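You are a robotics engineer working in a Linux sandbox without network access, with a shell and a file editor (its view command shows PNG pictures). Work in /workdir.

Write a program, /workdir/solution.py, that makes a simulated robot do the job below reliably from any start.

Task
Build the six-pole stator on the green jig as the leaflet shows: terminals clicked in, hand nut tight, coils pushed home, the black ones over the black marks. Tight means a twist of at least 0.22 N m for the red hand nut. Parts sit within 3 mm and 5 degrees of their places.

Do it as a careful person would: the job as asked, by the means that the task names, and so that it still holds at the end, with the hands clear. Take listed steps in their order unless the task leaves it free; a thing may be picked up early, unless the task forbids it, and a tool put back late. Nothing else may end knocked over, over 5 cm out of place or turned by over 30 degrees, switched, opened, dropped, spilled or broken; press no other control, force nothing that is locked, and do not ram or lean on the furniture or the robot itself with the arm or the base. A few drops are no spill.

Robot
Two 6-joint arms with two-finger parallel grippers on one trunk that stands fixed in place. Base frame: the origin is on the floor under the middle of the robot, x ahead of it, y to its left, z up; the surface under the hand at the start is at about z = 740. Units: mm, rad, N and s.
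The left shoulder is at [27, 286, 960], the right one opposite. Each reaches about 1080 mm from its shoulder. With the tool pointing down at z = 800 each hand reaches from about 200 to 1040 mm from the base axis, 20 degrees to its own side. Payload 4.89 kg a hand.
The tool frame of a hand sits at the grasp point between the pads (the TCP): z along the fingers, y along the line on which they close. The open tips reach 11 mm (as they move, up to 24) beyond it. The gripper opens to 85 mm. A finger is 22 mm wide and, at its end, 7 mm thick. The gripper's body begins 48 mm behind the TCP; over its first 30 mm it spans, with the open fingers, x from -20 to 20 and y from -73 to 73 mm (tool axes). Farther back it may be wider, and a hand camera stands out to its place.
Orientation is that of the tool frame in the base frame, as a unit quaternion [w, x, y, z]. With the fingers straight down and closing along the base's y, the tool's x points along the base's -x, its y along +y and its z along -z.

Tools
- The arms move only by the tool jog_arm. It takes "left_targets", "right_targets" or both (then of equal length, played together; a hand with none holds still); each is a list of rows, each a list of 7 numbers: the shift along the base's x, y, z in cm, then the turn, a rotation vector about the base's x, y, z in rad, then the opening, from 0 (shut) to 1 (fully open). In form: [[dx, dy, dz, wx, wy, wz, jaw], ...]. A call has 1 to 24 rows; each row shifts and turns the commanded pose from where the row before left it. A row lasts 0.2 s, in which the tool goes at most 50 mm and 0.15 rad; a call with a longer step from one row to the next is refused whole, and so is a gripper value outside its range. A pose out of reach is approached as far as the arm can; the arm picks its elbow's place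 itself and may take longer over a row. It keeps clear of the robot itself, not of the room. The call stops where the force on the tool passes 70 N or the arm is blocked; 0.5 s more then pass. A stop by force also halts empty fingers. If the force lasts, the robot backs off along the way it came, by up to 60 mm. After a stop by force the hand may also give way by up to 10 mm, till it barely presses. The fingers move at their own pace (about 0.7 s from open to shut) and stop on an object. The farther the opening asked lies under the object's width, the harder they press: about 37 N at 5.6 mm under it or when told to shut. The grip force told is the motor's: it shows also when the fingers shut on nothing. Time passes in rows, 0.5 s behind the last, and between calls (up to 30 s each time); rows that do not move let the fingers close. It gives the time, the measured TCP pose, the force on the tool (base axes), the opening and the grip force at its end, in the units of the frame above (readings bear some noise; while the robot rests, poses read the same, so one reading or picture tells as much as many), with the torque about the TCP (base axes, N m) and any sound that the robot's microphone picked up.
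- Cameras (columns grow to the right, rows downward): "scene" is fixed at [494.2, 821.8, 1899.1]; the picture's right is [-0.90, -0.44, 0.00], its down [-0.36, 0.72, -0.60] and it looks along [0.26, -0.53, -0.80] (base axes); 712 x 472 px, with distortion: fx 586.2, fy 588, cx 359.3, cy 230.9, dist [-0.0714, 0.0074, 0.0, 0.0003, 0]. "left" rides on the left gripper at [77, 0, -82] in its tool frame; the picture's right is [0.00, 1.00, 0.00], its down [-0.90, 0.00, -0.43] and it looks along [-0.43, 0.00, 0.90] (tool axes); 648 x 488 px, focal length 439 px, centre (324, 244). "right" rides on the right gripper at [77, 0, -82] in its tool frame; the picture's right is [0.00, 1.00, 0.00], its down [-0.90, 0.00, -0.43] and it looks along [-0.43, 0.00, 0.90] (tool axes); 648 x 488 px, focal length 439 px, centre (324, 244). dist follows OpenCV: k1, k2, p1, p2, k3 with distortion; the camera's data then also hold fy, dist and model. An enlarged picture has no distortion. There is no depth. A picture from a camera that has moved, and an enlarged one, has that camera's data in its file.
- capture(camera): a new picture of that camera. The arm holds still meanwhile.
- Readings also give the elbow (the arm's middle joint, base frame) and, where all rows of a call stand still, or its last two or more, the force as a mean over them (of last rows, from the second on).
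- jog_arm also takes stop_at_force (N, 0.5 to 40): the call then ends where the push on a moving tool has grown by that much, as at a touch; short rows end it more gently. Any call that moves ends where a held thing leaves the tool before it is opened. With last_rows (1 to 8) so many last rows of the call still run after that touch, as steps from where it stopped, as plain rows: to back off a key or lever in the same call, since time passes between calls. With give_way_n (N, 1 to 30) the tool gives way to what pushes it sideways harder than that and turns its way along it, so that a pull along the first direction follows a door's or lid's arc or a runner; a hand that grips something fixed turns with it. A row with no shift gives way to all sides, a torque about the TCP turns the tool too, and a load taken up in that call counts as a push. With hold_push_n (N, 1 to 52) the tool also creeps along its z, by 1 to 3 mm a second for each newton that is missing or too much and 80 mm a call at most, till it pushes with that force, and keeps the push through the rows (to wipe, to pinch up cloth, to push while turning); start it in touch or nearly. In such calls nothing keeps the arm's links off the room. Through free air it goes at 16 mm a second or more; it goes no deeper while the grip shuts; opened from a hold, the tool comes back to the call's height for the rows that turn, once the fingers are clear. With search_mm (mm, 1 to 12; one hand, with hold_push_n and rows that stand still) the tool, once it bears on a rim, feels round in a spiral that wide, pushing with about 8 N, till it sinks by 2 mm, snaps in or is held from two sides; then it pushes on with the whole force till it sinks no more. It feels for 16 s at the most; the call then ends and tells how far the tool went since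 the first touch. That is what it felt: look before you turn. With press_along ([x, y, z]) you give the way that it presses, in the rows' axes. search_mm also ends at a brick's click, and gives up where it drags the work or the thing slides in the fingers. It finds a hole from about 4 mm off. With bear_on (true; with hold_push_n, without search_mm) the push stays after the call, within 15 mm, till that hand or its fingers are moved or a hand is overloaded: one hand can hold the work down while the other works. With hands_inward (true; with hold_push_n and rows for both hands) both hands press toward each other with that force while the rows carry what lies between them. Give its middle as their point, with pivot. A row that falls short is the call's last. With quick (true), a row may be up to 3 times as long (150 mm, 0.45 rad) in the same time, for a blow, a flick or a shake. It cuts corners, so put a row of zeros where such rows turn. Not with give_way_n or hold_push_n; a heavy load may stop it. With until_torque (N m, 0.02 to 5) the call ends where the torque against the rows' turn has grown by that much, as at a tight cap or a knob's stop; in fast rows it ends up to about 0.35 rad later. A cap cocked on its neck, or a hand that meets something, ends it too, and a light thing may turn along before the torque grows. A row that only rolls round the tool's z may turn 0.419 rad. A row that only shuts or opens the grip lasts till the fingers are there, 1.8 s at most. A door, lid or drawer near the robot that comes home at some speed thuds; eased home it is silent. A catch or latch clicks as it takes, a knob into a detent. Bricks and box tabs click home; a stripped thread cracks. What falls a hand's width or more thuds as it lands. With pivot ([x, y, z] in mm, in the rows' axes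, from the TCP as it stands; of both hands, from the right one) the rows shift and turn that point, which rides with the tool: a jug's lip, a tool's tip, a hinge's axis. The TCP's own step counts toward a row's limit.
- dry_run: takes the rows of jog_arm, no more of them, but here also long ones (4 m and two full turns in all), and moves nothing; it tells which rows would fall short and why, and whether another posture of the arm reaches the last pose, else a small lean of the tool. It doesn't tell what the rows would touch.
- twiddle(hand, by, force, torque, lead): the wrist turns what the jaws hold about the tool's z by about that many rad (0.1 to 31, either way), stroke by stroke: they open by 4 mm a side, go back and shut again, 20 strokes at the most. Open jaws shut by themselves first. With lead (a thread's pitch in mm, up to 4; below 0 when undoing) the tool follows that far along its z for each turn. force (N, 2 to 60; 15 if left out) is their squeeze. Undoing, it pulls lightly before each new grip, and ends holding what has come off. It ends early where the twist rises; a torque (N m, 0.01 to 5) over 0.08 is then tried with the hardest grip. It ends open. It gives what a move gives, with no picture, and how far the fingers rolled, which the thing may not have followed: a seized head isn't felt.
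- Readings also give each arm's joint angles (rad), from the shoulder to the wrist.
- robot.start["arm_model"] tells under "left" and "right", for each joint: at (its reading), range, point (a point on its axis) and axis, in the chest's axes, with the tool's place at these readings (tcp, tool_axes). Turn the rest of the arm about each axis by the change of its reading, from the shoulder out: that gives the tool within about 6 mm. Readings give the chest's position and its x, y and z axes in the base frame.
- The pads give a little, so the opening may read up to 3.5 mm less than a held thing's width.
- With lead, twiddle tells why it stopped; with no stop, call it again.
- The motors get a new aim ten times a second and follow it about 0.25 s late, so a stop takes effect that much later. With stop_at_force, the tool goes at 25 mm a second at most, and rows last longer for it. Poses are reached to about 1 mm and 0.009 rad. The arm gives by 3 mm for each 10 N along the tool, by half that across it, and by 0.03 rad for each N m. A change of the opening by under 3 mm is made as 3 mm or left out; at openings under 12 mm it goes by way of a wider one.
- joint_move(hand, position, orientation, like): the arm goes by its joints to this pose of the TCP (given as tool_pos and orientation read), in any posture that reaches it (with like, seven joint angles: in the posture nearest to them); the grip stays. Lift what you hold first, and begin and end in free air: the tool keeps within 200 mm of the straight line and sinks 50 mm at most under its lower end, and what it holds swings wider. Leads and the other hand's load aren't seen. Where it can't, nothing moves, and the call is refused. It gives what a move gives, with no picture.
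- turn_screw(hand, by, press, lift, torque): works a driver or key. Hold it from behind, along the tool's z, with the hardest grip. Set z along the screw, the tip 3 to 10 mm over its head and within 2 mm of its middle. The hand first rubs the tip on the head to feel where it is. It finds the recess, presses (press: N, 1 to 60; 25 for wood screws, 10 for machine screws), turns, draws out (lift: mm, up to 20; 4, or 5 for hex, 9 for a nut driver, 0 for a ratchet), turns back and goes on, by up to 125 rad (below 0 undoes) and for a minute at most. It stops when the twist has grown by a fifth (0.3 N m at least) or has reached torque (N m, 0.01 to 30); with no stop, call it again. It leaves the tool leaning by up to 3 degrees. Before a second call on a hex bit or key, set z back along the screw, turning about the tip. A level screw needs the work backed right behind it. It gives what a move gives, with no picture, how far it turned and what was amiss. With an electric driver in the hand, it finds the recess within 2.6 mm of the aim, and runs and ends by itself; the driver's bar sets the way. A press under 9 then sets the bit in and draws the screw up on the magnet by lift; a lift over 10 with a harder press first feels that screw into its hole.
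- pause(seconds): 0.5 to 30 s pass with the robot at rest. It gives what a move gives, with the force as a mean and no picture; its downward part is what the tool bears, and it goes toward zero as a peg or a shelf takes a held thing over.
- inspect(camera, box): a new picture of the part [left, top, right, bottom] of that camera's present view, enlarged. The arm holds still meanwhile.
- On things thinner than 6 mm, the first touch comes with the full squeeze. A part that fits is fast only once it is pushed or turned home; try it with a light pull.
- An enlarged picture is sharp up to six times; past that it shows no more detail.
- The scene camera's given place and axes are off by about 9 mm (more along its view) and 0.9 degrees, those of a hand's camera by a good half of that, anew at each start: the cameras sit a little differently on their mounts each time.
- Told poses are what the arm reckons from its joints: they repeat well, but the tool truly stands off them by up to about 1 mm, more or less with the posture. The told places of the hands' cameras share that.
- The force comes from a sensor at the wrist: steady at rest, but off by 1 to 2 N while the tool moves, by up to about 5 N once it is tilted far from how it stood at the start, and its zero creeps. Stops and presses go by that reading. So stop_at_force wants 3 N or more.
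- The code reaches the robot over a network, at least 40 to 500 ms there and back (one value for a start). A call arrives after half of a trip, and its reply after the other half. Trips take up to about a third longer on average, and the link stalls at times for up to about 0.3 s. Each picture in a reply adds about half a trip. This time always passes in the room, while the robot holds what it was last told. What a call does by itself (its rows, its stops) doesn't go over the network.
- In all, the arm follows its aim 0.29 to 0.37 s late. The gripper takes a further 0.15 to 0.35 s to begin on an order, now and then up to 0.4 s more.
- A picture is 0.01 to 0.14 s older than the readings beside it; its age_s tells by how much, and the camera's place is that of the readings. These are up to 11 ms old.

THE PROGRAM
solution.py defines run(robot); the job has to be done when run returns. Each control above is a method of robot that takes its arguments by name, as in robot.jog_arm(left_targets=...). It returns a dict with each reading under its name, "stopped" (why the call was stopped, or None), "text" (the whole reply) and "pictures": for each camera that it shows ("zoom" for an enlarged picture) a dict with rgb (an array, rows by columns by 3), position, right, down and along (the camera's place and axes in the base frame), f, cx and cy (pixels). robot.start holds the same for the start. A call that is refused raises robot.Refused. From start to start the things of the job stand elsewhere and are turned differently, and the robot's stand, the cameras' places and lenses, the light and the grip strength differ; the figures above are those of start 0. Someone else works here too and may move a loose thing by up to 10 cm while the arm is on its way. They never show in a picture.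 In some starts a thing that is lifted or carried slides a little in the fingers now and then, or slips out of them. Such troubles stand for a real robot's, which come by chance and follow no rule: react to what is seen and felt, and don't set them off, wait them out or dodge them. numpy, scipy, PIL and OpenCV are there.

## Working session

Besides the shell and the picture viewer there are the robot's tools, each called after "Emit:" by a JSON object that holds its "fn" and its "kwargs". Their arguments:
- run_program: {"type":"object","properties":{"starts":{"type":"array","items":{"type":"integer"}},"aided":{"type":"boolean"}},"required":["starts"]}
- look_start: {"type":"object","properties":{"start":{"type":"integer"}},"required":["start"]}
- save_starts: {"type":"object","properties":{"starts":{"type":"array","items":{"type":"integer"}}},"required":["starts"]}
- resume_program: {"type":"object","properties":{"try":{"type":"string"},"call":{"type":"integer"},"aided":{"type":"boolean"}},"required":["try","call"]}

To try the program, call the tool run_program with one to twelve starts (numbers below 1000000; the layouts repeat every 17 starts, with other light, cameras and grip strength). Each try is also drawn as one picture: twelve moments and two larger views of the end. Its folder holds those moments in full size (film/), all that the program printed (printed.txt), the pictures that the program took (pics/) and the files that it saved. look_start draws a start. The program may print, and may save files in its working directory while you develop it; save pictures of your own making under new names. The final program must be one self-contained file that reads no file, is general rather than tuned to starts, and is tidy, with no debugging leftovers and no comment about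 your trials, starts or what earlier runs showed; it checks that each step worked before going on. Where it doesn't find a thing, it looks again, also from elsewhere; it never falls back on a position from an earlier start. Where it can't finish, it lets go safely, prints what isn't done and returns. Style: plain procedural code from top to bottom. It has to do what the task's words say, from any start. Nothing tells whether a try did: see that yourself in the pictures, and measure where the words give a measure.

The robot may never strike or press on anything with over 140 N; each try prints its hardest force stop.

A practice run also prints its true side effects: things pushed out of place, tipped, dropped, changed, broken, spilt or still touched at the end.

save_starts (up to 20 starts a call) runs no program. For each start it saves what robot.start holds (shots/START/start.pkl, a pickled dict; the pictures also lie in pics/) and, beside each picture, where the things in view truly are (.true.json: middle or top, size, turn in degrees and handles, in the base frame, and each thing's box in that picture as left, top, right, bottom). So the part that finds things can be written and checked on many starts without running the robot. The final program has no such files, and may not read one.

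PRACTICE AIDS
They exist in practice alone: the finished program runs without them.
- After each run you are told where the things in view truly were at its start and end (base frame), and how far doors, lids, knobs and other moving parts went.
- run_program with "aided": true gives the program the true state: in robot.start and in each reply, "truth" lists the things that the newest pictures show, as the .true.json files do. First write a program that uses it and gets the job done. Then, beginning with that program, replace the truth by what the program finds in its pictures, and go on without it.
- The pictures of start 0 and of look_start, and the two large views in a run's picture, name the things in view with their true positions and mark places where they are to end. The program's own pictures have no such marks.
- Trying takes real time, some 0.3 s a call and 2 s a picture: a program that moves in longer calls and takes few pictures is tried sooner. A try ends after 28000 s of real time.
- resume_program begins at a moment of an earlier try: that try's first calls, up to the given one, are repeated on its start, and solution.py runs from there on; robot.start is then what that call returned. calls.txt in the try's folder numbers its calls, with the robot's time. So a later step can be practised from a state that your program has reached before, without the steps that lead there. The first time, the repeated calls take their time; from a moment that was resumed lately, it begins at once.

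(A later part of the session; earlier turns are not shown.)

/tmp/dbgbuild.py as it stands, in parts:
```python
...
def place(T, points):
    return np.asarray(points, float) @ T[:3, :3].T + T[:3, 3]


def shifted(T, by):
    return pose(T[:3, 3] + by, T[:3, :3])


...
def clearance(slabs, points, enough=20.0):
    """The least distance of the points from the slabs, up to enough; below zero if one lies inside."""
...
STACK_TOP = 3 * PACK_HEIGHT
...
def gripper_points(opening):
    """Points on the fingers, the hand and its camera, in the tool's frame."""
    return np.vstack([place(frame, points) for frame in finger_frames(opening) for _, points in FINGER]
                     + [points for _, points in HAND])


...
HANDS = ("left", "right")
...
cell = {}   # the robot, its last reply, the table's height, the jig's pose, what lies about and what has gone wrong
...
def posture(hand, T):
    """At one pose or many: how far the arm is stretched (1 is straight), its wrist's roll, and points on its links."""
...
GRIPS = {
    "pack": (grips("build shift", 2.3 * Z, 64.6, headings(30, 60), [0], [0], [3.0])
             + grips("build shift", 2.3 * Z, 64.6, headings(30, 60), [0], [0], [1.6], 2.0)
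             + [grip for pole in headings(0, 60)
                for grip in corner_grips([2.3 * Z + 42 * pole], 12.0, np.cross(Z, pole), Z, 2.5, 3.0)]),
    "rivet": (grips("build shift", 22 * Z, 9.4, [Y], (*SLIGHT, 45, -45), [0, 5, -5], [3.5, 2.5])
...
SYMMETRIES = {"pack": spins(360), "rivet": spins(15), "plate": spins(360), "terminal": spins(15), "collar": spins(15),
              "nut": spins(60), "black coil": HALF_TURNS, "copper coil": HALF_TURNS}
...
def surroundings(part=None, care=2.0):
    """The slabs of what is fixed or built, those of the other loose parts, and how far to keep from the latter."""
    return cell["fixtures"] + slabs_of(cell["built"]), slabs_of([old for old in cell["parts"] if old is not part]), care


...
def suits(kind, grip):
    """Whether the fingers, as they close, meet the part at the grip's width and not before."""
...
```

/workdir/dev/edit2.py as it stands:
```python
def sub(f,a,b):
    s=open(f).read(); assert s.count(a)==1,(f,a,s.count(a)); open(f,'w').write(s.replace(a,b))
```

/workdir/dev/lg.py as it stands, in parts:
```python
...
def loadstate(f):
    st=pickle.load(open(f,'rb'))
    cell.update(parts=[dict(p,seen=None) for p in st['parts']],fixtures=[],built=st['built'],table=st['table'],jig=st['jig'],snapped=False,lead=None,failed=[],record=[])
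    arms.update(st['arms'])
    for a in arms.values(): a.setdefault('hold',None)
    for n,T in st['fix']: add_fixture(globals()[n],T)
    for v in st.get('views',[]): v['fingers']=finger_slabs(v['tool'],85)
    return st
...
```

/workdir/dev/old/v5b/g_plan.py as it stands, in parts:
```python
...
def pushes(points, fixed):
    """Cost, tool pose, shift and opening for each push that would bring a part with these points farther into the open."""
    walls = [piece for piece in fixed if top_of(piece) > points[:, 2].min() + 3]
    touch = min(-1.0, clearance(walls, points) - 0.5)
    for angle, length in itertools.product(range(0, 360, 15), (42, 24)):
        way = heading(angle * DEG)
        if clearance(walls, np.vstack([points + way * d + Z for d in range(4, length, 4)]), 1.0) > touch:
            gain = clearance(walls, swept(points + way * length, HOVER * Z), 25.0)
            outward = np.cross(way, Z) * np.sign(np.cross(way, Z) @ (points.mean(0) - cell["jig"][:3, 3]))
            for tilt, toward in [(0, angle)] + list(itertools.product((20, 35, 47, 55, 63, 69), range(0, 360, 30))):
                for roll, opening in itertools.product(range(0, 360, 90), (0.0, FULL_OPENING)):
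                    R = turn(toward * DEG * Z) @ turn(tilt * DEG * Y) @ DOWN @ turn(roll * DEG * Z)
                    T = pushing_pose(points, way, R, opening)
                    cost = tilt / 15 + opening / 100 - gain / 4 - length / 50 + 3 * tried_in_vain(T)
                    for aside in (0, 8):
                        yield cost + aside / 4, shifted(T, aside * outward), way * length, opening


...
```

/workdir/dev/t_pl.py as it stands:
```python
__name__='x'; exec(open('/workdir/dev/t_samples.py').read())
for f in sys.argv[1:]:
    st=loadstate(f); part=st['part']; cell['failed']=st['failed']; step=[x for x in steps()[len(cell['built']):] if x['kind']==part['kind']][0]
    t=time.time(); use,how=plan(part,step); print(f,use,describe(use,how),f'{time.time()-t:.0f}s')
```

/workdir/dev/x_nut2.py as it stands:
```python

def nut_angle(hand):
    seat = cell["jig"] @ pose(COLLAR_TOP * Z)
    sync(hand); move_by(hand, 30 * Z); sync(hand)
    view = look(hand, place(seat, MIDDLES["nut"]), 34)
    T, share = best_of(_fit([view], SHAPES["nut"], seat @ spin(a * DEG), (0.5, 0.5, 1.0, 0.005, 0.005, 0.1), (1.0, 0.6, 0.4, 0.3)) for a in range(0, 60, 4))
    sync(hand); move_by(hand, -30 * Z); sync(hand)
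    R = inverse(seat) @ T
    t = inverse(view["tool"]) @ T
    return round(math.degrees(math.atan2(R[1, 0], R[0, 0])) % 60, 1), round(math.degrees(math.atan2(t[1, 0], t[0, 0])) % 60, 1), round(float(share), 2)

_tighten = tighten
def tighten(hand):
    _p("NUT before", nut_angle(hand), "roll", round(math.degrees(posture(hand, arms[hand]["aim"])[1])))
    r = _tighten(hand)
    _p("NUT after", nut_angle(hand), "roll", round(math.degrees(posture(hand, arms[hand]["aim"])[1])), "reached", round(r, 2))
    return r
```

```bash
cd /workdir; cat src/g_plan.py
```

```text
# ----------------------------------------------------------------------------
# Choosing how to hold a part. A grip is the tool's pose in the part's frame.
# ----------------------------------------------------------------------------

def grips(uses, point, width, axes, approaches, asides, depths, cost=0.0):
    """Grips that close along the axes. Approach 0 comes from above; the tips pass the point by a depth."""
    family = []
    for axis in axes:
        for angle in approaches:
            along = turn(angle * DEG * axis) @ (-Z if abs(axis[2]) < 0.5 else -X)
            across = np.cross(axis, along)
            for aside in asides:
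                for rank, depth in enumerate(depths):
                    tcp = point + aside * across + (depth - tip_reach(width - 2)) * along
                    family.append(dict(uses=uses, G=pose(tcp, np.array([across, axis, along]).T), width=width,
                                       cost=cost + abs(aside) / 8 + rank / 2))
    return family


def corner_grips(points, width, axis, up, depth, cost):
    """Slanted grips that pinch a low thing at these points with the pads' lowest corners."""
    family = []
    angles = (10, -10, 25, -25, 40, -40, 50, -50, 58, -58, 65, -65)
    for point, side, angle in itertools.product(points, (1, -1), angles):
        along = turn(angle * DEG * axis) @ -up
        across = np.cross(side * axis, along)
        tcp = point - depth * up + 11 * np.sign(across @ up) * across - tip_reach(width - 2) * along
        family.append(dict(uses="shift", G=pose(tcp, np.array([across, side * axis, along]).T), width=width, cost=cost))
    return family


def headings(first, step):
    return [heading(a * DEG) for a in range(first, 360, step)]


def spins(step):
    return np.array([spin(a * DEG) for a in range(0, 360, step)])


ALL_ROUND, SLIGHT, SIDEWAYS = range(0, 360, 15), (0, 15, -15, 30, -30), range(45, 316, 15)
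RIVET_UP = RESTS["rivet"][1][0]
COIL_GRIPS = (grips("build shift", 0 * Z, 26.9, [Y], SLIGHT, [0], [4, -2])
              + grips("shift", 0 * Z, 26.9, [Y], ALL_ROUND, [0, 8, -8, 15, -15], [2, -5], 0.5)
              + grips("shift", 0 * Z, 20.0, [X], ALL_ROUND, [0, 8, -8, 16, -16], [2, -3, -7], 0.5)
              + grips("shift", 0 * Z, 29.0, [Z], ALL_ROUND, [0, 8, -8, 15, -15], [2, -4], 1.0))
GRIPS = {
    "pack": (grips("build shift", 2.3 * Z, 64.6, headings(30, 60), [0], [0], [3.0])
             + grips("build shift", 2.3 * Z, 64.6, headings(30, 60), [0], [0], [1.6], 2.0)
             + [grip for pole in headings(0, 60)
                for grip in corner_grips([2.3 * Z + 42 * pole], 12.0, np.cross(Z, pole), Z, 2.5, 3.0)]),
    "rivet": (grips("build shift", 22 * Z, 9.4, [Y], (*SLIGHT, 45, -45), [0, 5, -5], [3.5, 2.5])
              + grips("take", 22 * Z, 9.4, [Y], [0], [0], [3.5])
              + grips("give", 12 * Z, 5.0, [Y], (81.5, -81.5), [7, -7], [2.6, 2.0])
              + grips("shift", 9 * Z, 5.0, [Y], (81.5, -81.5), [0, 6, -6], [2.2], 1.0)
              + grips("shift", 22 * Z, 9.4, [Y], (81.5, -81.5), [0, 8, -8], [3.5], 1.0)
              + grips("shift", 12 * Z, 24.0, [Z, -Z], (0, 15, 30), [0, 7, -7], [2.0], 2.5)
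              + corner_grips([6 * Z, 14 * Z], 5.0, Y, RIVET_UP, 2.0, 1.5)
              + corner_grips([22 * Z], 9.4, Y, RIVET_UP, 3.7, 1.5)),
    "plate": (grips("build shift", 3 * Z, 55.0, headings(0, 15), [0], [0], [2.2])
              + grips("shift", 3 * Z, 55.0, headings(0, 30), SLIGHT[1:], [7, -7], [1.2], 1.0)
              + corner_grips([3 * Z], 55.0, X, Z, 2.0, 2.0)),
    "terminal": (grips("build take", 15 * Z, 8.8, [Y], [0], [0], [4.0])
                 + grips("give", -1.8 * Z, 8.8, [Y], (90, -90), [0], [3.6, 2.8])
                 + grips("shift", 12 * Z, 8.8, [Y], SIDEWAYS, [0, 8, -8, 14, -14], [3.6, 2.4])
                 + grips("shift", 9.5 * Z, 19.0, [Z, -Z], (0, 15, 30), [0, 7.5, -7.5], [3.0, 2.0], 1.5)
                 + corner_grips([7 * Z, 12 * Z, 17 * Z], 8.8, Y, X, 3.5, 1.0)
                 + corner_grips([9.5 * Z], 19.0, Z, X, 3.5, 2.0)),
    "collar": (grips("build shift", 14 * Z, 32.0, [Y], SLIGHT, [0], [4, 1])
               + grips("shift", 10 * Z, 32.0, [Y], ALL_ROUND, [0, 8, -8], [4, 1], 0.5)),
    "nut": (grips("build shift", 14 * Z, 35.4, [heading(30 * DEG)], [0], [0], [4, 1])
            + grips("shift", 14 * Z, 35.4, [heading(30 * DEG)], ALL_ROUND, [0, 5, -5], [5, 2], 0.5)
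            + grips("shift", 14 * Z, 37.0, [X], ALL_ROUND, [0, 5, -5], [5, 2], 0.5)
            + grips("shift", 14 * Z, 14.0, [Z, -Z], (0, 15, 30, 45), [0, 5, -5], [-11.5], 1.5)),
    "black coil": COIL_GRIPS,
    "copper coil": COIL_GRIPS,
}

# The turns that leave a part as it was.
HALF_TURNS = np.array([np.eye(4)] + [pose(R=turn(math.pi * axis)) for axis in (X, Y, Z)])
SYMMETRIES = {"pack": spins(360), "rivet": spins(15), "plate": spins(360), "terminal": spins(15), "collar": spins(15),
              "nut": spins(60), "black coil": HALF_TURNS, "copper coil": HALF_TURNS}

# The sides up, best first, with which a part may be set down to be gripped anew.
SET_DOWN = {"pack": [Z], "rivet": [RIVET_UP], "plate": [Z], "terminal": [X], "collar": [Z, X], "nut": [Z, Y, -Z],
            "black coil": [Z, Y, X], "copper coil": [Z, Y, X]}
HOVER = 30.0


def grips_for(kind, use):
    return sorted((grip for grip in GRIPS[kind] if use in grip["uses"]), key=lambda grip: grip["cost"])


def surroundings(part=None, care=2.0):
    """The slabs of what is fixed or built, those of the other loose parts, and how far to keep from the latter."""
    return cell["fixtures"] + slabs_of(cell["built"]), slabs_of([old for old in cell["parts"] if old is not part]), care


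def room_among(around, points):
    """By how much the points keep clear of the surroundings; zero or less if they don't."""
    fixed, loose, care = around
    room = clearance(fixed, points, 6.0) - 0.5 if points[:, 2].min() > cell["table"] + 0.4 else 0.0
    return room and min(room, clearance(loose, points, 8.0) - care)


def swept(points, back):
    """The points at several places on the way back, and on the way up from there."""
    shifts = (0.15 * back, 0.35 * back, 0.65 * back, back, back + 20 * Z, back + 45 * Z)
    return np.vstack([points + by for by in shifts])


def comes_free(points, back):
    """Whether a part with these points can be drawn back this way without catching on the work."""
    return clearance(work_slabs(), swept(points, back), 1.0) > min(-1.0, clearance(work_slabs(), points) - 0.5)


def access(kind, grip, T, around, taking):
    """An opening and a way back with which the gripper gets to and from a part at this pose, and their cost; or None.

    The way is straight up. To take a part, it may also run along the tool or level, away from the jig.
    """
    tool, width, body = T @ grip["G"], grip["width"], place(T, POINTS[kind][::4])
    outward = unit((place(T, MIDDLES[kind]) - cell["jig"][:3, 3]) * [1, 1, 0])
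    backs = [HOVER * Z] + [-45 * tool[:3, 2], 35 * outward + 3 * Z] * taking
    shut_room = room_among(around, place(tool, gripper_points(width - 2)))
    for opening, narrow in ((min(FULL_OPENING, width + 13), 0.0), (width + 6, 0.7)) if shut_room > 0 else ():
        wide = place(tool, gripper_points(opening))
        for rank, back in enumerate(backs) if room_among(around, wide) > 0 else ():
            points = np.vstack([wide, swept(wide, back)])
            room = min(shut_room, room_among(around, points))
            if (room > 0 and clearance(SHAPES[kind]["slabs"], place(inverse(T), points), 1.0) > 0.3
                    and (not taking or comes_free(body, back))):
                return dict(opening=opening, back=back, cost=max(0.0, 3 - room) / 3 + narrow + 0.3 * rank)
    return None


def suits(kind, grip):
    """Whether the fingers, as they close, meet the part at the grip's width and not before."""
    if "suits" not in grip:
        gaps = [clearance(SHAPES[kind]["slabs"], place(grip["G"], gripper_points(grip["width"] + by)), 1.0)
                for by in (1, -3)]
        grip["suits"] = gaps[0] > -0.3 and gaps[1] < 0.3
    return grip["suits"]


def tried_in_vain(tools):
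    """For each of the tool's poses, how often one much like it has failed in this step."""
    places, axes = tools[..., :3, 3], tools[..., :3, 1]
    return sum((np.linalg.norm(places - T[:3, 3], axis=-1) < 6) & (np.abs(axes @ T[:3, 1]) > 0.95)
               for T in cell["failed"])


def best_hold(hand, kind, grip, poses, around, most, taking=False, bound=99.0):
    """The hand's best hold, by this grip, on a part at one of these poses, leaning under most degrees; or None."""
    tools = poses @ grip["G"]
    tilt = np.arccos(np.clip(-tools[:, 2, 2], -1, 1)) / DEG
    stretch, roll, _ = posture(hand, tools)
    failures = tried_in_vain(tools)
    costs = tilt / 15 + np.abs(roll) / 6 + np.maximum(stretch - 0.95, 0) * 25 + 3 * failures
    possible = reachable(hand, tools, 0.985 if taking else 0.972, ROLL_LIMIT - 0.1)
    possible &= (tilt < most) & (failures * taking < 3)
    best = None
    for k in np.argsort(costs):
        if costs[k] > (best["cost"] if best else bound) - 0.2:
            break
        hold = possible[k] and access(kind, grip, poses[k], around, taking)
        if hold and (best is None or hold["cost"] + costs[k] < best["cost"]):
            best = dict(hold, hand=hand, kind=kind, grip=grip, T=poses[k], cost=hold["cost"] + costs[k])
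    return best


def best_move(part, use, targets, around):
    """The best pair of holds that takes the part from where it is to one of the target poses, or None."""
    kind, most, best, least = part["kind"], 50 if use == "build" else 67, None, 99.0
    for grip, hand in itertools.product(grips_for(kind, use), HANDS):
        cost = grip["cost"] + 0.4 * (hand != "left")
        if cost < least and suits(kind, grip):
            start = best_hold(hand, kind, grip, part["T"] @ SYMMETRIES[kind], around, most, True, least - cost)
            end = start and best_hold(hand, kind, grip, targets, around, most, False, least - cost - start["cost"])
            if end and cost + start["cost"] + end["cost"] < least:
                best, least = (start, end), cost + start["cost"] + end["cost"]
    return best


def release_poses(step):
    return cell["jig"] @ step["seat"] @ pose(step["way"] * step["release"]) @ SYMMETRIES[step["kind"]]


def meeting_pose(giver, give, take):
    """Where a part is held for the handover: ahead of the robot, with both tools leaning down toward it."""
    a, b = give["G"][:3, 2], take["G"][:3, 2]
    up, leftward = -unit(a + b), unit(a - b) * (1 if giver == "right" else -1)
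    return pose((cell["jig"][0, 3] - 170, 0, cell["table"] + 75), np.array([np.cross(leftward, up), leftward, up]))


def best_handover(part, targets, around):
    """Holds for one hand to pick the part up, and for the other to take it over and to seat it; or None."""
    kind, poses, options = part["kind"], part["T"] @ SYMMETRIES[part["kind"]], []
    for giver in HANDS:
        for take in grips_for(kind, "take"):
            end = best_hold(other(giver), kind, take, targets, around, 10)
            for give in grips_for(kind, "give") if end else ():
                start = suits(kind, give) and best_hold(giver, kind, give, poses, around, 25, True)
                meeting = meeting_pose(giver, give, take)
                for turned_take in (take["G"], spin(math.pi) @ take["G"]) if start else ():
                    if reachable(giver, meeting @ give["G"]) and reachable(other(giver), meeting @ turned_take):
                        camera_below = (meeting @ turned_take)[2, 0] < 0
                        cost = give["cost"] + start["cost"] + end["cost"] + 2 * camera_below + (giver == "left")
                        options.append((cost, start, dict(T=meeting, grip=dict(take, G=turned_take)), end))
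    return min(options, key=lambda option: option[0])[1:] if options else None


def free_spot(part):
    """A clear spot of the table, before the jig, that both hands reach."""
    fixed, loose, _ = surroundings(part)
    spots = [beside_jig(x, y) for x in (-150, -180, -210) for y in range(-240, 121, 30)]
    spots = [spot for spot in spots if all(reachable(hand, pose(spot + 20 * Z, DOWN), 0.93) for hand in HANDS)]
    return max(spots, key=lambda spot: clearance(fixed + loose, spot[None] + 8 * Z, 85.0) - 0.05 * abs(spot[1]))


def set_down_poses(kind, up, spot):
    return np.concatenate([resting(kind, up, a * DEG, spot + 0.8 * Z) @ SYMMETRIES[kind] for a in range(0, 360, 30)])


def best_shift(part, around, sides):
    """Holds that set the part down at a free spot, with the first of these sides up that can be; or None."""
    kind, spot = part["kind"], free_spot(part)
    for up in sides:
        holds = best_move(part, "shift", set_down_poses(kind, up, spot), around)
        if holds:
            return holds
    return None


def pushing_pose(points, way, R, opening):
    """The pose, turned thus, that has the shut fingertips, or one of the open ones, low and just behind the points."""
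    tips = gripper_points(opening)
    tips = tips[(tips[:, 2] > tip_reach(opening) - 16) & (tips[:, 1] > -20)] @ R.T
    rise = points[:, 2].min() + 2.0 - tips[:, 2].min()
    low = tips[tips[:, 2] + rise < max(points[:, 2].mean() + 2, points[:, 2].min() + 5)]
    shift = (points.mean(0) - low.mean(0)) * [1, 1, 0] + rise * Z
    return pose(shift + way * ((points @ way).min() - ((low + shift) @ way).max() - 2), R)


def pushing_turns():
    """The tool's tilt in degrees and its turn, for each way in which it may be held to push."""
    leans = [(0, toward) for toward in range(0, 90, 15)]
    leans += itertools.product((10, 22, 35, 47, 55, 63, 69), range(0, 360, 30))
    return [(tilt, turn(toward * DEG * Z) @ turn(tilt * DEG * Y) @ DOWN @ turn(roll * DEG * Z))
            for tilt, toward in leans for roll in range(0, 360, 90)]


def handiness(points, walls):
    """How good a place this is for a part with these points: in the open, and within easy reach."""
    stretch = min(posture(hand, pose(points.mean(0) + 20 * Z, DOWN))[0] for hand in HANDS)
    return clearance(walls, swept(points, HOVER * Z), 25.0) / 4 - 60 * max(0.0, stretch - 0.95)


def pushes(part, way, around):
    """Each push this way that has room and would move the part; those that bring it to a handy place cost least."""
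    points = place(part["T"], BODIES[part["kind"]])
    walls = [piece for piece in around[0] if top_of(piece) > points[:, 2].min() + 3]
    touch, outward = min(-1.0, clearance(walls, points) - 0.5), np.cross(way, Z)
    outward *= np.sign(outward @ (points.mean(0) - cell["jig"][:3, 3]))
    lengths = list(itertools.takewhile(lambda d: clearance(walls, points + way * (d - 2) + Z, 1.0) > touch,
                                       range(0, 45, 4)))
    gains = {length: handiness(points + way * (length - 2), walls) for length in lengths}
    for (tilt, R), opening in itertools.product(pushing_turns(), (0.0, FULL_OPENING)) if len(lengths) > 3 else ():
        behind = pushing_pose(points, way, R, opening)
        for T in (behind, shifted(behind, 4 * outward), shifted(behind, 8 * outward)):
            body = place(T, gripper_points(opening))
            length = max(itertools.takewhile(lambda d: room_among(around, body + d * way) > 0.3, lengths), default=0)
            if length >= 12:
                met = hidden(finger_slabs(shifted(T, length * way), opening), points, points.mean(0) + 1e4 * way).mean()
                cost = tilt / 15 + opening / 100 - gains[length] - length / 20 - 5 * met + 3 * tried_in_vain(T)
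                if met > 0.2:
                    yield dict(T=T, push=length * way, opening=opening, back=-45 * T[:3, 2], cost=cost)


def best_nudge(part):
    """How to push a part that can't be gripped where it lies; or None."""
    around = surroundings(part, 0.0)
    options = [push for way in headings(0, 15) for push in pushes(part, way, around)]
    for push in sorted(options, key=lambda push: push["cost"]):
        T, back = push["T"], push["back"]
        hands = [hand for hand in HANDS if reachable(hand, np.array([T, shifted(T, push["push"])])).all()]
        body = place(T, gripper_points(push["opening"]))
        if (hands and all(room_among(around, swept(body + by, back)) > 0 for by in (0, push["push"]))
                and clearance(slabs_of([part]), np.vstack([body, swept(body, back)]), 1.0) > 0.3):
            return dict(push, hand=hands[0])
    return None


def plan(part, step):
    """What to do with the part ("build", "shift" or "nudge") and how; or None twice."""
    targets = release_poses(step)
    for around in (surroundings(part), surroundings(part, -3.0)):
        holds = best_move(part, "build", targets, around) or best_handover(part, targets, around)
        if holds:
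            return "build", holds
        holds = best_shift(part, around, SET_DOWN[part["kind"]])
        if holds:
            return "shift", holds
    push = best_nudge(part)
    return push and "nudge", push
```

```bash
cd /workdir; cat src/d_arm.py
```

```text
# ----------------------------------------------------------------------------
# Moving the arms and taking pictures.
# ----------------------------------------------------------------------------

HANDS = ("left", "right")
FULL_OPENING = 85.0
CAMERA_MOUNT = pose((77, 0, -82), np.array([Y, unit([-0.9023, 0, -0.431]), unit([-0.431, 0, 0.9023])]).T)
ROLL_LIMIT = 2.9
TRAVEL_HEIGHT, CARRY_HEIGHT = 135.0, 50.0

cell = {}   # the robot, its last reply, the table's height, the jig's pose, what lies about and what has gone wrong
arms = {}   # for each hand: its build, its commanded pose and opening, its hold and its camera's corrections


def set_up(robot):
    cell.update(robot=robot, reply=robot.start, table=740.0, jig=None, fixtures=[], parts=[], built=[],
                record=[], snapped=False, lead=None, failed=[])
    for hand in HANDS:
        model = robot.start["arm_model"][hand]
        points, axes = np.array(model["point"]), np.array(model["axis"])
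        arms[hand] = dict(
            base=points[0] + robot.start["chest position"],
            span=sum(np.linalg.norm(np.cross(b - a, axes[1])) for a, b in (points[[1, 3]], points[[3, 4]])),
            offset=(points[6] - points[0]) @ axes[1], wrist=abs((points[6] - points[5]) @ axes[5]),
            length=abs((np.array(model["tcp"]) - points[5]) @ axes[6]),
            opening=FULL_OPENING, hold=None, parked=False, mount=np.eye(4), shift=np.zeros(3), bias=np.zeros(3))
        arms[hand].update(aim=tool_pose(hand), told_mount=told_mount(hand))


def told_mount(hand):
    """Where the camera is told to sit on the hand: at its usual place, unless it is clearly moved along its view."""
    camera = place(inverse(tool_pose(hand)), cell["robot"].start["pictures"][hand]["position"])
    along = (camera[2] - CAMERA_MOUNT[2, 3]) / CAMERA_MOUNT[2, 2]
    return CAMERA_MOUNT @ pose(along * Z) if abs(along) > 1.1 else CAMERA_MOUNT


def other(hand):
    return HANDS[1 - HANDS.index(hand)]


def tool_pose(hand):
    w, x, y, z = cell["reply"][hand + "_orientation"]
    return pose(cell["reply"][hand + "_tool_pos"] + arms[hand]["bias"], Rotation.from_quat([x, y, z, w]).as_matrix())


def opening_of(hand):
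    return cell["reply"][hand + "_opening"]


def force_on(hand):
    return np.array(cell["reply"][hand + "_contact_force"])


def posture(hand, T):
    """At one pose or many: how far the arm is stretched (1 is straight), its wrist's roll, and points on its links."""
    arm = arms[hand]
    wrist = T[..., :3, 3] - arm["length"] * T[..., :3, 2] - arm["base"]
    swing = np.arctan2(wrist[..., 1], wrist[..., 0]) - np.arcsin(
        arm["offset"] / np.maximum(np.hypot(wrist[..., 0], wrist[..., 1]), abs(arm["offset"])))
    side = np.stack([-np.sin(swing), np.cos(swing), 0 * swing], -1)
    ahead = unit(np.cross(T[..., :3, 2], side))
    corner = wrist - arm["wrist"] * ahead
    forearm = corner - arm["offset"] * side
    roll = np.arctan2(dot(ahead, T[..., :3, 1]), -dot(ahead, T[..., :3, 0]))
    links = np.array([share * forearm for share in np.linspace(0.65, 1, 6)] + [(forearm + corner) / 2, corner])
    return np.linalg.norm(forearm, axis=-1) / arm["span"], roll, links + arm["base"]


def reachable(hand, T, most=0.985, roll_limit=ROLL_LIMIT):
    """Whether the arm can take the pose, or each of many, clear of the table, the work and the parked other hand."""
    stretch, roll, links = posture(hand, T)
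    clear = links[..., 2] > cell["table"] + 100
    if cell["jig"] is not None:
        clear &= np.linalg.norm(links - place(cell["jig"], STACK_TOP * Z), axis=-1) > 120
    across = T[..., 1, 3] * np.sign(arms[other(hand)]["base"][1])
    return ((stretch > 0.3) & (stretch < most) & (np.abs(roll) < roll_limit)
            & clear.all(0) & (across < 80 + 0.4 * T[..., 0, 3]))


def poses_between(hand, A, B, step):
    """Poses along the straight line, with the wrist rolling the way that its joint allows."""
    rolls = [posture(hand, T)[1] for T in (A, B)]
    first, last = [T[:3, :3] @ turn(-roll * Z) for T, roll in zip((A, B), rolls)]
    swing, roll = turn_of(last @ first.T), rolls[1] - rolls[0]
    count = max(1, math.ceil(gap(A, B)[0] / step), math.ceil((np.linalg.norm(swing) + abs(roll)) / 0.145))
    return [pose(A[:3, 3] + s * (B - A)[:3, 3], turn(s * swing) @ first @ turn((rolls[0] + s * roll) * Z))
            for s in np.arange(1, count + 1) / count]


def within_reach(hand, T):
    """The pose, drawn level toward the shoulder if the arm would be stretched out at it."""
    inward = unit((arms[hand]["base"] - place(T, -arms[hand]["length"] * Z)) * [1, 1, 0])
    return next((P for P in (shifted(T, by * inward) for by in range(0, 400, 2)) if posture(hand, P)[0] < 0.995), T)


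def take_in(reply):
    """Keeps a reply, and notes a snap that was heard and the place where a hand finds itself empty."""
    cell["reply"] = reply
    cell["snapped"] |= "snap" in reply["text"] or "click" in reply["text"]
    if "left the tool" in (reply["stopped"] or ""):
        cell["reply"] = dict(cell["robot"].pause(seconds=1.0), stopped=reply["stopped"])
    for hand in HANDS:
        if arms[hand]["hold"] and opening_of(hand) < arms[hand]["opening"] + 2:
            print(f"The {hand} hand has lost or missed a {arms[hand]['hold']['kind']}.")
            arms[hand]["hold"], cell["lead"] = None, place(tool_pose(hand), (0, 0, 20))


def jog(hand, waypoints=(), opening=None, step=40.0, rest=1, **options):
    """Moves through the waypoints and rests for some rows, unless it is stopped on the way."""
    arm = arms[hand]
    if opening is not None:
        arm["opening"] = min(FULL_OPENING, max(0.0, opening))
    path = [arm["aim"]]
    for T in waypoints:
        for P in [] if np.allclose(path[-1], T) else poses_between(hand, path[-1], T, step):
            P = within_reach(hand, P)
            path += [P] if gap(path[-1], P)[0] < 48 else poses_between(hand, path[-1], P, step)
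    path += [path[-1]] * rest
    for first in range(0, len(path) - 1, 24):
        piece = path[first:first + 25]
        rows = [np.r_[(B - A)[:3, 3] / 10, turn_of(B[:3, :3] @ A[:3, :3].T), arm["opening"] / FULL_OPENING].tolist()
                for A, B in zip(piece, piece[1:])]
        take_in(cell["robot"].jog_arm(**{hand + "_targets": rows}, **options))
        (distance, angle), load = gap(piece[-1], tool_pose(hand)), np.linalg.norm(force_on(hand))
        stopped = cell["reply"]["stopped"] or "out of reach" in cell["reply"]["text"]
        lost = distance > 1.3 + 0.7 * load or angle > 0.02 + 0.003 * load
        arm["aim"] = tool_pose(hand) if stopped or lost else piece[-1]
        if stopped:
            break


def move_by(hand, by):
    jog(hand, [shifted(arms[hand]["aim"], by)], step=10.0)


def set_opening(hand, opening):
    jog(hand, opening=opening)


def sync(hand):
    """In free air, takes the measured pose as the one that further moves start from."""
    arms[hand]["aim"] = tool_pose(hand)


def height_of(T):
    """How far the shut gripper is over the table at this pose."""
    return place(T, gripper_points(0.0))[:, 2].min() - cell["table"]


def lifted(T, height=TRAVEL_HEIGHT):
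    return shifted(T, max(0.0, height - height_of(T)) * Z)


def room_at(T):
    """How far the open gripper is from the fixtures at this pose."""
    return clearance(cell["fixtures"], place(T, gripper_points(FULL_OPENING)))


def low_way(hand, way, T):
    """The way to a pose for a hand with a part in it, sunk to where both just keep clear, so that no fall is far."""
    hold, slabs = arms[hand]["hold"], cell["fixtures"] + slabs_of(cell["built"] + cell["parts"])
    load = place(inverse(hold["grip"]["G"]), POINTS[hold["kind"]][::4])
    body = np.vstack([gripper_points(hold["grip"]["width"]), load])

    def clear(P):
        points = place(P, body)
        height = points[:, 2].min() - cell["table"]
        return height > CARRY_HEIGHT and clearance(slabs, points, 21.0) > 20 and reachable(hand, P)

    def lowest(P):
        return P[2, 3] - max(itertools.takewhile(lambda by: clear(shifted(P, -by * Z)), range(0, 100, 6)), default=0)

    path = way[:1] + [P for A, B in zip(way, way[1:]) for P in poses_between(hand, A, B, 30.0)]
    heights = maximum_filter1d([arms[hand]["aim"][2, 3], *map(lowest, path), T[2, 3]], 3)[1:-1]
    return [shifted(P, (height - P[2, 3]) * Z) for P, height in zip(path, heights)]


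def travel(hand, T, opening=None):
    """Goes up, across and down to a pose in free air, round any fixture in the way. Returns whether it got there."""
    if not arms[other(hand)]["parked"] and not arms[other(hand)]["hold"] and not park(other(hand)):
        return False
    arms[hand]["parked"] = False
    start, end = lifted(arms[hand]["aim"]), lifted(T)
    way = [start, end]
    room = min(room_at(P) for P in poses_between(hand, start, end, 40.0)[::2])
    if room < min(12, room_at(start) - 1, room_at(end) - 1):
        way = [start, shifted(start, -90 * X), shifted(end, -90 * X), end]
    jog(hand, (low_way(hand, way, T) if arms[hand]["hold"] else way) + [T], opening, rest=2)
    sync(hand)
    return gap(T, tool_pose(hand))[0] < 6


def park(hand):
    """Takes the hand out of the other's way. Returns whether it got there."""
    T = pose((430, math.copysign(480, arms[hand]["base"][1]), cell["table"] + 270), DOWN)
    start = lifted(arms[hand]["aim"], TRAVEL_HEIGHT + 20)
    jog(hand, [start, shifted(start, -60 * unit((start[:3, 3] - arms[hand]["base"]) * [1, 1, 0])), T])
    sync(hand)
    arms[hand]["parked"] = gap(T, tool_pose(hand))[0] < 50
    return arms[hand]["parked"]


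def camera_pose(hand, T):
    return T @ CAMERA_MOUNT @ arms[hand]["mount"]


def look(hand, point=None, radius=None):
    """A view from the hand's camera: whole, or enlarged to show this much about a point."""
    if point is None:
        picture = cell["robot"].capture(camera=hand)["pictures"][hand]
    else:
        whole = cell["robot"].start["pictures"][hand]
        size = np.array(whole["rgb"].shape[1::-1])
        now = dict(T=camera_pose(hand, tool_pose(hand)), f=whole["f"], centre=np.array([whole["cx"], whole["cy"]]))
        pixel, depth = project(now, point)
        half = size * np.clip(radius * whole["f"] / depth / size[1], 1 / 12, 0.49)
        middle = np.clip(pixel, half, size - half)
        box = np.r_[middle - half, middle + half].tolist()
        picture = cell["robot"].inspect(camera=hand, box=box)["pictures"]["zoom"]
    axes = Rotation.from_matrix(np.array([picture["right"], picture["down"], picture["along"]]).T).as_matrix()
    tool = pose(picture["position"] + arms[hand]["shift"], axes) @ inverse(arms[hand]["told_mount"])
    change = tool[:3, 3] - tool_pose(hand)[:3, 3]
    arms[hand]["bias"] = arms[hand]["bias"] + change
    arms[hand]["aim"] = shifted(arms[hand]["aim"], change)
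    return dict(rgb=picture["rgb"], f=picture["f"], centre=np.array([picture["cx"], picture["cy"]]) - 0.5, hand=hand,
                tool=tool, T=camera_pose(hand, tool), fingers=finger_slabs(tool, opening_of(hand)))


def viewing_pose(hand, point, distance, roll=0.0, lean=0.0, swing=0.0):
    """A reachable pose that shows the point just above the picture's middle, leaning no more than it must."""
    toward = point - arms[hand]["base"]
    yaw = math.atan2(toward[1], toward[0]) + swing
    for tilt in np.arange(lean, 1.2, 0.1):
        R = turn(yaw * Z) @ turn(-tilt * Y) @ DOWN @ turn(roll * Z)
        T = pose(point - R @ place(CAMERA_MOUNT, distance * unit([0, -0.12, 1])), R)
        if reachable(hand, T, 0.97) and room_at(T) > 12 and height_of(T) > 60:
            return T
    return None
```

```bash
cd /workdir; cat > /tmp/t2.py <<'E'
exec(open('/workdir/dev/lg.py').read())
st=loadstate('/workdir/runs/056_start127/pl/0337.pkl'); part=st['part']
around=surroundings(part,-3.0)
print(part['T'].round(2), cell['table'], cell['jig'][:3,3])
res=[]
for grip in GRIPS['terminal']:
    if not suits('terminal',grip): continue
    for S in SYMMETRIES['terminal']:
        T=part['T']@S; tool=T@grip['G']
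        tilt=math.degrees(math.acos(np.clip(-tool[2,2],-1,1)))
        if tilt>67: continue
        p=place(tool,gripper_points(grip['width']-2)); w=place(tool,gripper_points(grip['width']+6))
        c=min(clearance(around[0],p,6.0),clearance(around[0],w,6.0))
        if c>-1 and p[:,2].min()-cell['table']>0.4:
            out=[]
            for h in HANDS:
                s,r,l=posture(h,tool)
                out.append((h,round(float(s),3),round(float(r),2),round(l[:,2].min()-cell['table']),round(np.linalg.norm(l-place(cell['jig'],STACK_TOP*Z),axis=-1).min())))
            print(round(c,1),round(tilt),grip['width'],out)
E
python3 /tmp/t2.py; cat src/h_handle.py
```

```text
[[-0.0000e+00 -9.9000e-01  1.7000e-01  9.8561e+02]
 [ 0.0000e+00 -1.7000e-01 -9.9000e-01 -3.6500e+01]
 [ 1.0000e+00 -0.0000e+00 -0.0000e+00  7.4549e+02]
 [ 0.0000e+00  0.0000e+00  0.0000e+00  1.0000e+00]] 741.0885585589681 [771.04824838  98.94560974 781.08855856]
0.5 0 19.0 [('left', 1.131, -0.51, 251, 218), ('right', 1.083, 0.08, 251, 296)]
0.1 0 19.0 [('left', 1.131, -0.51, 251, 219), ('right', 1.083, 0.08, 251, 296)]
0.5 0 19.0 [('left', 1.131, -0.51, 251, 218), ('right', 1.083, 0.08, 251, 296)]
0.1 0 19.0 [('left', 1.131, -0.51, 251, 219), ('right', 1.083, 0.08, 251, 296)]
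0.5 0 19.0 [('left', 1.131, -0.51, 251, 218), ('right', 1.083, 0.08, 251, 296)]
0.1 0 19.0 [('left', 1.131, -0.51, 251, 219), ('right', 1.083, 0.08, 251, 296)]
0.9 65 19.0 [('left', 1.002, 2.84, 37, 46), ('right', 0.907, -3.1, 33, 205)]
0.5 58 19.0 [('left', 0.994, 2.77, 72, 40), ('right', 0.903, -3.09, 67, 203)]
1.3 65 19.0 [('left', 1.002, 2.84, 37, 46), ('right', 0.906, -3.1, 33, 206)]
0.7 10 19.0 [('left', 1.176, -0.48, 259, 229), ('right', 1.138, 0.08, 260, 321)]
0.0 10 19.0 [('left', 1.177, -0.48, 259, 229), ('right', 1.139, 0.08, 260, 321)]
-0.5 10 19.0 [('left', 1.178, -0.48, 259, 230), ('right', 1.14, 0.08, 260, 322)]
0.7 5 19.0 [('left', 1.154, -0.5, 256, 225), ('right', 1.111, 0.08, 257, 309)]
0.7 2 19.0 [('left', 1.121, -0.51, 249, 214), ('right', 1.071, 0.08, 249, 291)]
0.4 5 19.0 [('left', 1.155, -0.5, 256, 226), ('right', 1.112, 0.08, 257, 310)]


# ----------------------------------------------------------------------------
# Picking up, handing over and setting down. A hold names a hand, a kind of part
# and its pose T, the grip, and the opening and the way back that this needs.
# ----------------------------------------------------------------------------

def holding(hold):
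    width = hold["grip"]["width"]
    return arms[hold["hand"]]["hold"] is not None and width - 5.5 < opening_of(hold["hand"]) < width + 3


def grasp(hold):
    arms[hold["hand"]]["hold"] = hold
    set_opening(hold["hand"], hold["grip"]["width"] - 10)
    return holding(hold)


def release(hand, opening):
    arms[hand]["hold"] = None
    set_opening(hand, opening)


def feel_to(hand, waypoints, force=5.0, step=1.5):
    """Moves slowly until it feels this force. Returns how far it stays short of the last waypoint."""
    way = unit((waypoints[-1] - (waypoints[-2] if len(waypoints) > 1 else arms[hand]["aim"]))[:3, 3])
    jog(hand, waypoints, step=step, stop_at_force=force)
    return (waypoints[-1] - tool_pose(hand))[:3, 3] @ way


def last_look(hand, kind, T):
    """The part's pose as the hand sees it from close by, unless the work hides it; None if it has gone."""
    view = look(hand, place(T, MIDDLES[kind]), SIZES[kind] + 6)
    sync(hand)
    if in_sight(dict(kind=kind, T=T), eye_of(view)) < 0.5:
        return T
    T, share = best_of(fit([view], SHAPES[kind], T, (2, 2, 0.3, 0.003, 0.003, 0.05), reach, cover_slabs())
                       for reach in ((0.9, 0.6, 0.4, 0.3), (2.0, 1.2, 0.7, 0.4, 0.3)))
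    return T if share > 0.5 else None


def let_go(hold):
    release(hold["hand"], hold["opening"])
    move_by(hold["hand"], hold["back"])
    sync(hold["hand"])


def lift(hold):
    """Grips what lies between the fingers and lifts it. Lets go of it, where it was, if that fails."""
    hand, start = hold["hand"], arms[hold["hand"]]["aim"]
    if grasp(hold) and feel_to(hand, [shifted(start, hold["back"])], 15.0, 5.0) < 5 and holding(hold):
        return True
    if arms[hand]["hold"] and gap(start, arms[hand]["aim"])[0] > 1:
        feel_to(hand, [start], step=2.0)
    let_go(hold)
    return False


def pick_up(part, hold):
    """Comes down on the part, grips and lifts it. Returns whether the hand holds it."""
    hand, G, back = hold["hand"], hold["grip"]["G"], hold["back"]
    T = shifted(hold["T"], 0.5 * part["rise"] * Z)
    forget(part)
    cell["lead"] = middle_of(part)
    cell["failed"].append(T @ G)
    T = last_look(hand, part["kind"], T) if travel(hand, shifted(T @ G, back), hold["opening"]) else None
    if T is None:
        return False
    short = feel_to(hand, [shifted(T @ G, 0.75 * back), T @ G], step=2.0)
    if short > 2.5:
        let_go(hold)
        return False
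    if cell["reply"]["stopped"]:
        move_by(hand, 0.8 * unit(back))
    if not lift(hold):
        return False
    cell.update(lead=None, failed=cell["failed"][:-1])
    return True


def nudge(part, push):
    """Pushes a part, which can't be gripped where it lies, with the fingertips."""
    hand, T, back = push["hand"], push["T"], push["back"]
    forget(part)
    cell["lead"] = middle_of(part) + push["push"]
    cell["failed"].append(T)
    if travel(hand, shifted(T, back), push["opening"]):
        if feel_to(hand, [T], 4.0, 2.0) < 4:
            feel_to(hand, [shifted(arms[hand]["aim"], push["push"] + 0.5 * Z)], 10.0, 2.0)
        feel_to(hand, [shifted(arms[hand]["aim"], back)], 15.0, 5.0)


def held_pose(view, kind, G):
    """Where the view shows the part in the fingers, and how well; it may have slid, swung or spun between the pads.

    One view tells little of the depth, so a pose counts less the more it is turned, or lies across the pads, from the
    expected one, and if it accounts for far fewer edges.
    """
    def edge_count(P):
        return len(visible_edges(view, SHAPES[kind], P, work_slabs())[0]) + 1

    def fitted(start, reach):
        spread = (2.0, 0.4, 1.5, 0.02, 0.08, 0.03)
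        P, share = fit([view], SHAPES[kind], start, spread, reach, work_slabs(), view["tool"][:3, :3])
        share *= min(1.0, edge_count(P) / fewest)
        across = (inverse(view["tool"]) @ P @ inverse(T) @ pads)[0, 3]
        return P, share - 0.012 * max(0.0, abs(across) - 2) - 0.12 * gap(P, T)[1]

    T, fine = view["tool"] @ inverse(G), (0.9, 0.6, 0.4, 0.3)
    pads, fewest = view["tool"] @ pose((0, 0, tip_reach(opening_of(view["hand"])) - 3)), 0.8 * edge_count(T)
    best = best_of(fitted(T, reach) for reach in (fine, (2.0, 1.2, *fine[1:])))
    if kind == "plate" and best[1] < 0.85:
        best = best_of([best] + [fitted(T @ spin(a * DEG), (1.6, *fine)) for a in range(-33, 34, 6)])
    for enough, span, slides, swings in ((0.88, 3, range(-6, 4), [0]), (0.85, 12, range(0, 16), [0]),
                                         (0.8, 12, range(0, 14, 2), range(-50, 51, 4))):
        if best[1] < enough:
            guesses = [pads @ pose((0, 0, z), turn(a * DEG * Y)) @ inverse(pads) @ T for a in swings for z in slides]
            results = seek(view, SHAPES[kind], guesses, span, min(0.45, SIZES[kind] / 25), work_slabs(), pads[:3, 2])
            rival = best_of(fitted(P, fine) for _, P in results[:6])
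            best = rival if rival[1] > best[1] + 0.06 else best
    return best


def true_grip(hold):
    """Looks at the part in the fingers. Returns the grip as it is, or None if the part doesn't show there."""
    hand, kind, G = hold["hand"], hold["kind"], hold["grip"]["G"]
    view = look(hand, place(tool_pose(hand) @ inverse(G), MIDDLES[kind]), SIZES[kind] + 8)
    T, share = held_pose(view, kind, G)
    return inverse(T) @ view["tool"] if share > 0.5 else None


def set_down(hold):
    """Carries the part to the hold's pose on the table and lets it go, unless it is lost on the way."""
    hand, G = hold["hand"], hold["grip"]["G"]
    if not travel(hand, shifted(hold["T"] @ G, HOVER * Z)) or not arms[hand]["hold"]:
        return
    seen = true_grip(hold)
    T = hold["T"] @ G
    if seen is not None and gap(seen, G)[1] < 0.3 and reachable(hand, hold["T"] @ seen):
        T = hold["T"] @ seen
    sync(hand)
    feel_to(hand, [shifted(T, (HOVER - 8) * Z), shifted(T, (-1.0 if seen is not None else -8.0) * Z)], 4.0, 2.0)
    if arms[hand]["hold"]:
        let_go(hold)
        cell["parts"].append(dict(kind=hold["kind"], T=hold["T"], share=1.01))


def free_hand(hand):
    """Sets down what the hand holds: on a side on which it rests or else as it hangs in the upright hand."""
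    kind, grip, spot = arms[hand]["hold"]["kind"], arms[hand]["hold"]["grip"], free_spot(None)
    for up in SET_DOWN[kind] + [Z]:
        end = best_hold(hand, kind, grip, set_down_poses(kind, up, spot), surroundings(None, -3.0), 67)
        if end:
            set_down(end)
        if not arms[hand]["hold"]:
            return
    if travel(hand, pose(spot + 100 * Z, DOWN)):
        feel_to(hand, [pose(spot + 15 * Z, DOWN)], 4.0, 2.5)
        release(hand, opening_of(hand) + 13)
        move_by(hand, HOVER * Z)
        cell["lead"] = spot


def free_hands():
    for hand in HANDS:
        if arms[hand]["hold"]:
            free_hand(hand)


def hand_over(give, meeting, take):
    """Passes the part from one hand to the other. Returns whether the other has it."""
    giver, taker, kind = give["hand"], take["hand"], give["kind"]
    T, G = meeting["T"], meeting["grip"]["G"]
    arrived = travel(giver, T @ give["grip"]["G"])
    held = true_grip(give) if arrived and holding(give) else None
    if held is None:
        return False
    T = tool_pose(giver) @ inverse(held)
    if not travel(taker, T @ G @ pose((0, 0, -60)), take["grip"]["width"] + 12) or not holding(give):
        return False
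    fingers = finger_slabs(tool_pose(giver), opening_of(giver))
    for distance in (24, 10):
        jog(taker, [T @ G @ pose((0, 0, -distance))], step=10.0, rest=2)
        view = look(taker, place(T, MIDDLES[kind]), 18)
        guesses = [P for _, P in seek(view, SHAPES[kind], [T], 4, 0.3, fingers, T[:3, 2])]
        T, share = best_of(fit([view], SHAPES[kind], P, (1.5, 1.5, 1.5, 0.02, 0.02, 0.02), cover=fingers)
                           for P in guesses + [T])
        sync(taker)
    taken = share > 0.5 and holding(give) and feel_to(taker, [T @ G @ pose((0, 0, -6)), T @ G]) < 2.0
    taken = taken and grasp(take)
    if taken:
        release(giver, give["grip"]["width"] + 10)
        move_by(giver, -50 * tool_pose(giver)[:3, 2])
    else:
        release(taker, take["grip"]["width"] + 12)
        move_by(taker, -60 * tool_pose(taker)[:3, 2])
    return taken
```

```bash
cd /workdir; cp -r src dev/old/v12; python3 - <<'E'
exec(open('/workdir/dev/edit2.py').read())
sub('src/g_plan.py', """    touch, outward = min(-1.0, clearance(walls, points) - 0.5), np.cross(way, Z)
    outward *= np.sign(outward @ (points.mean(0) - cell["jig"][:3, 3]))
""", """    touch = min(-1.0, clearance(walls, points) - 0.5)
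""")
sub('src/g_plan.py', """        for T in (behind, shifted(behind, 4 * outward), shifted(behind, 8 * outward)):
""", """        for T in (shifted(behind, aside * np.cross(way, Z)) for aside in (0, 4, -4, 8, -8)):
""")
E
dev/mk.sh dev/dbg.py dev/x_nut2.py; time python3 dev/t_pl.py runs/056_start127/pl/0337.pkl
```

```text
runs/056_start127/pl/0337.pkl nudge right o0.0 tilt35 push [ -0. -44.   0.] cost3.0 met0.00 54s
real	0m54.796s
user	0m54.885s
sys	0m0.088s
```

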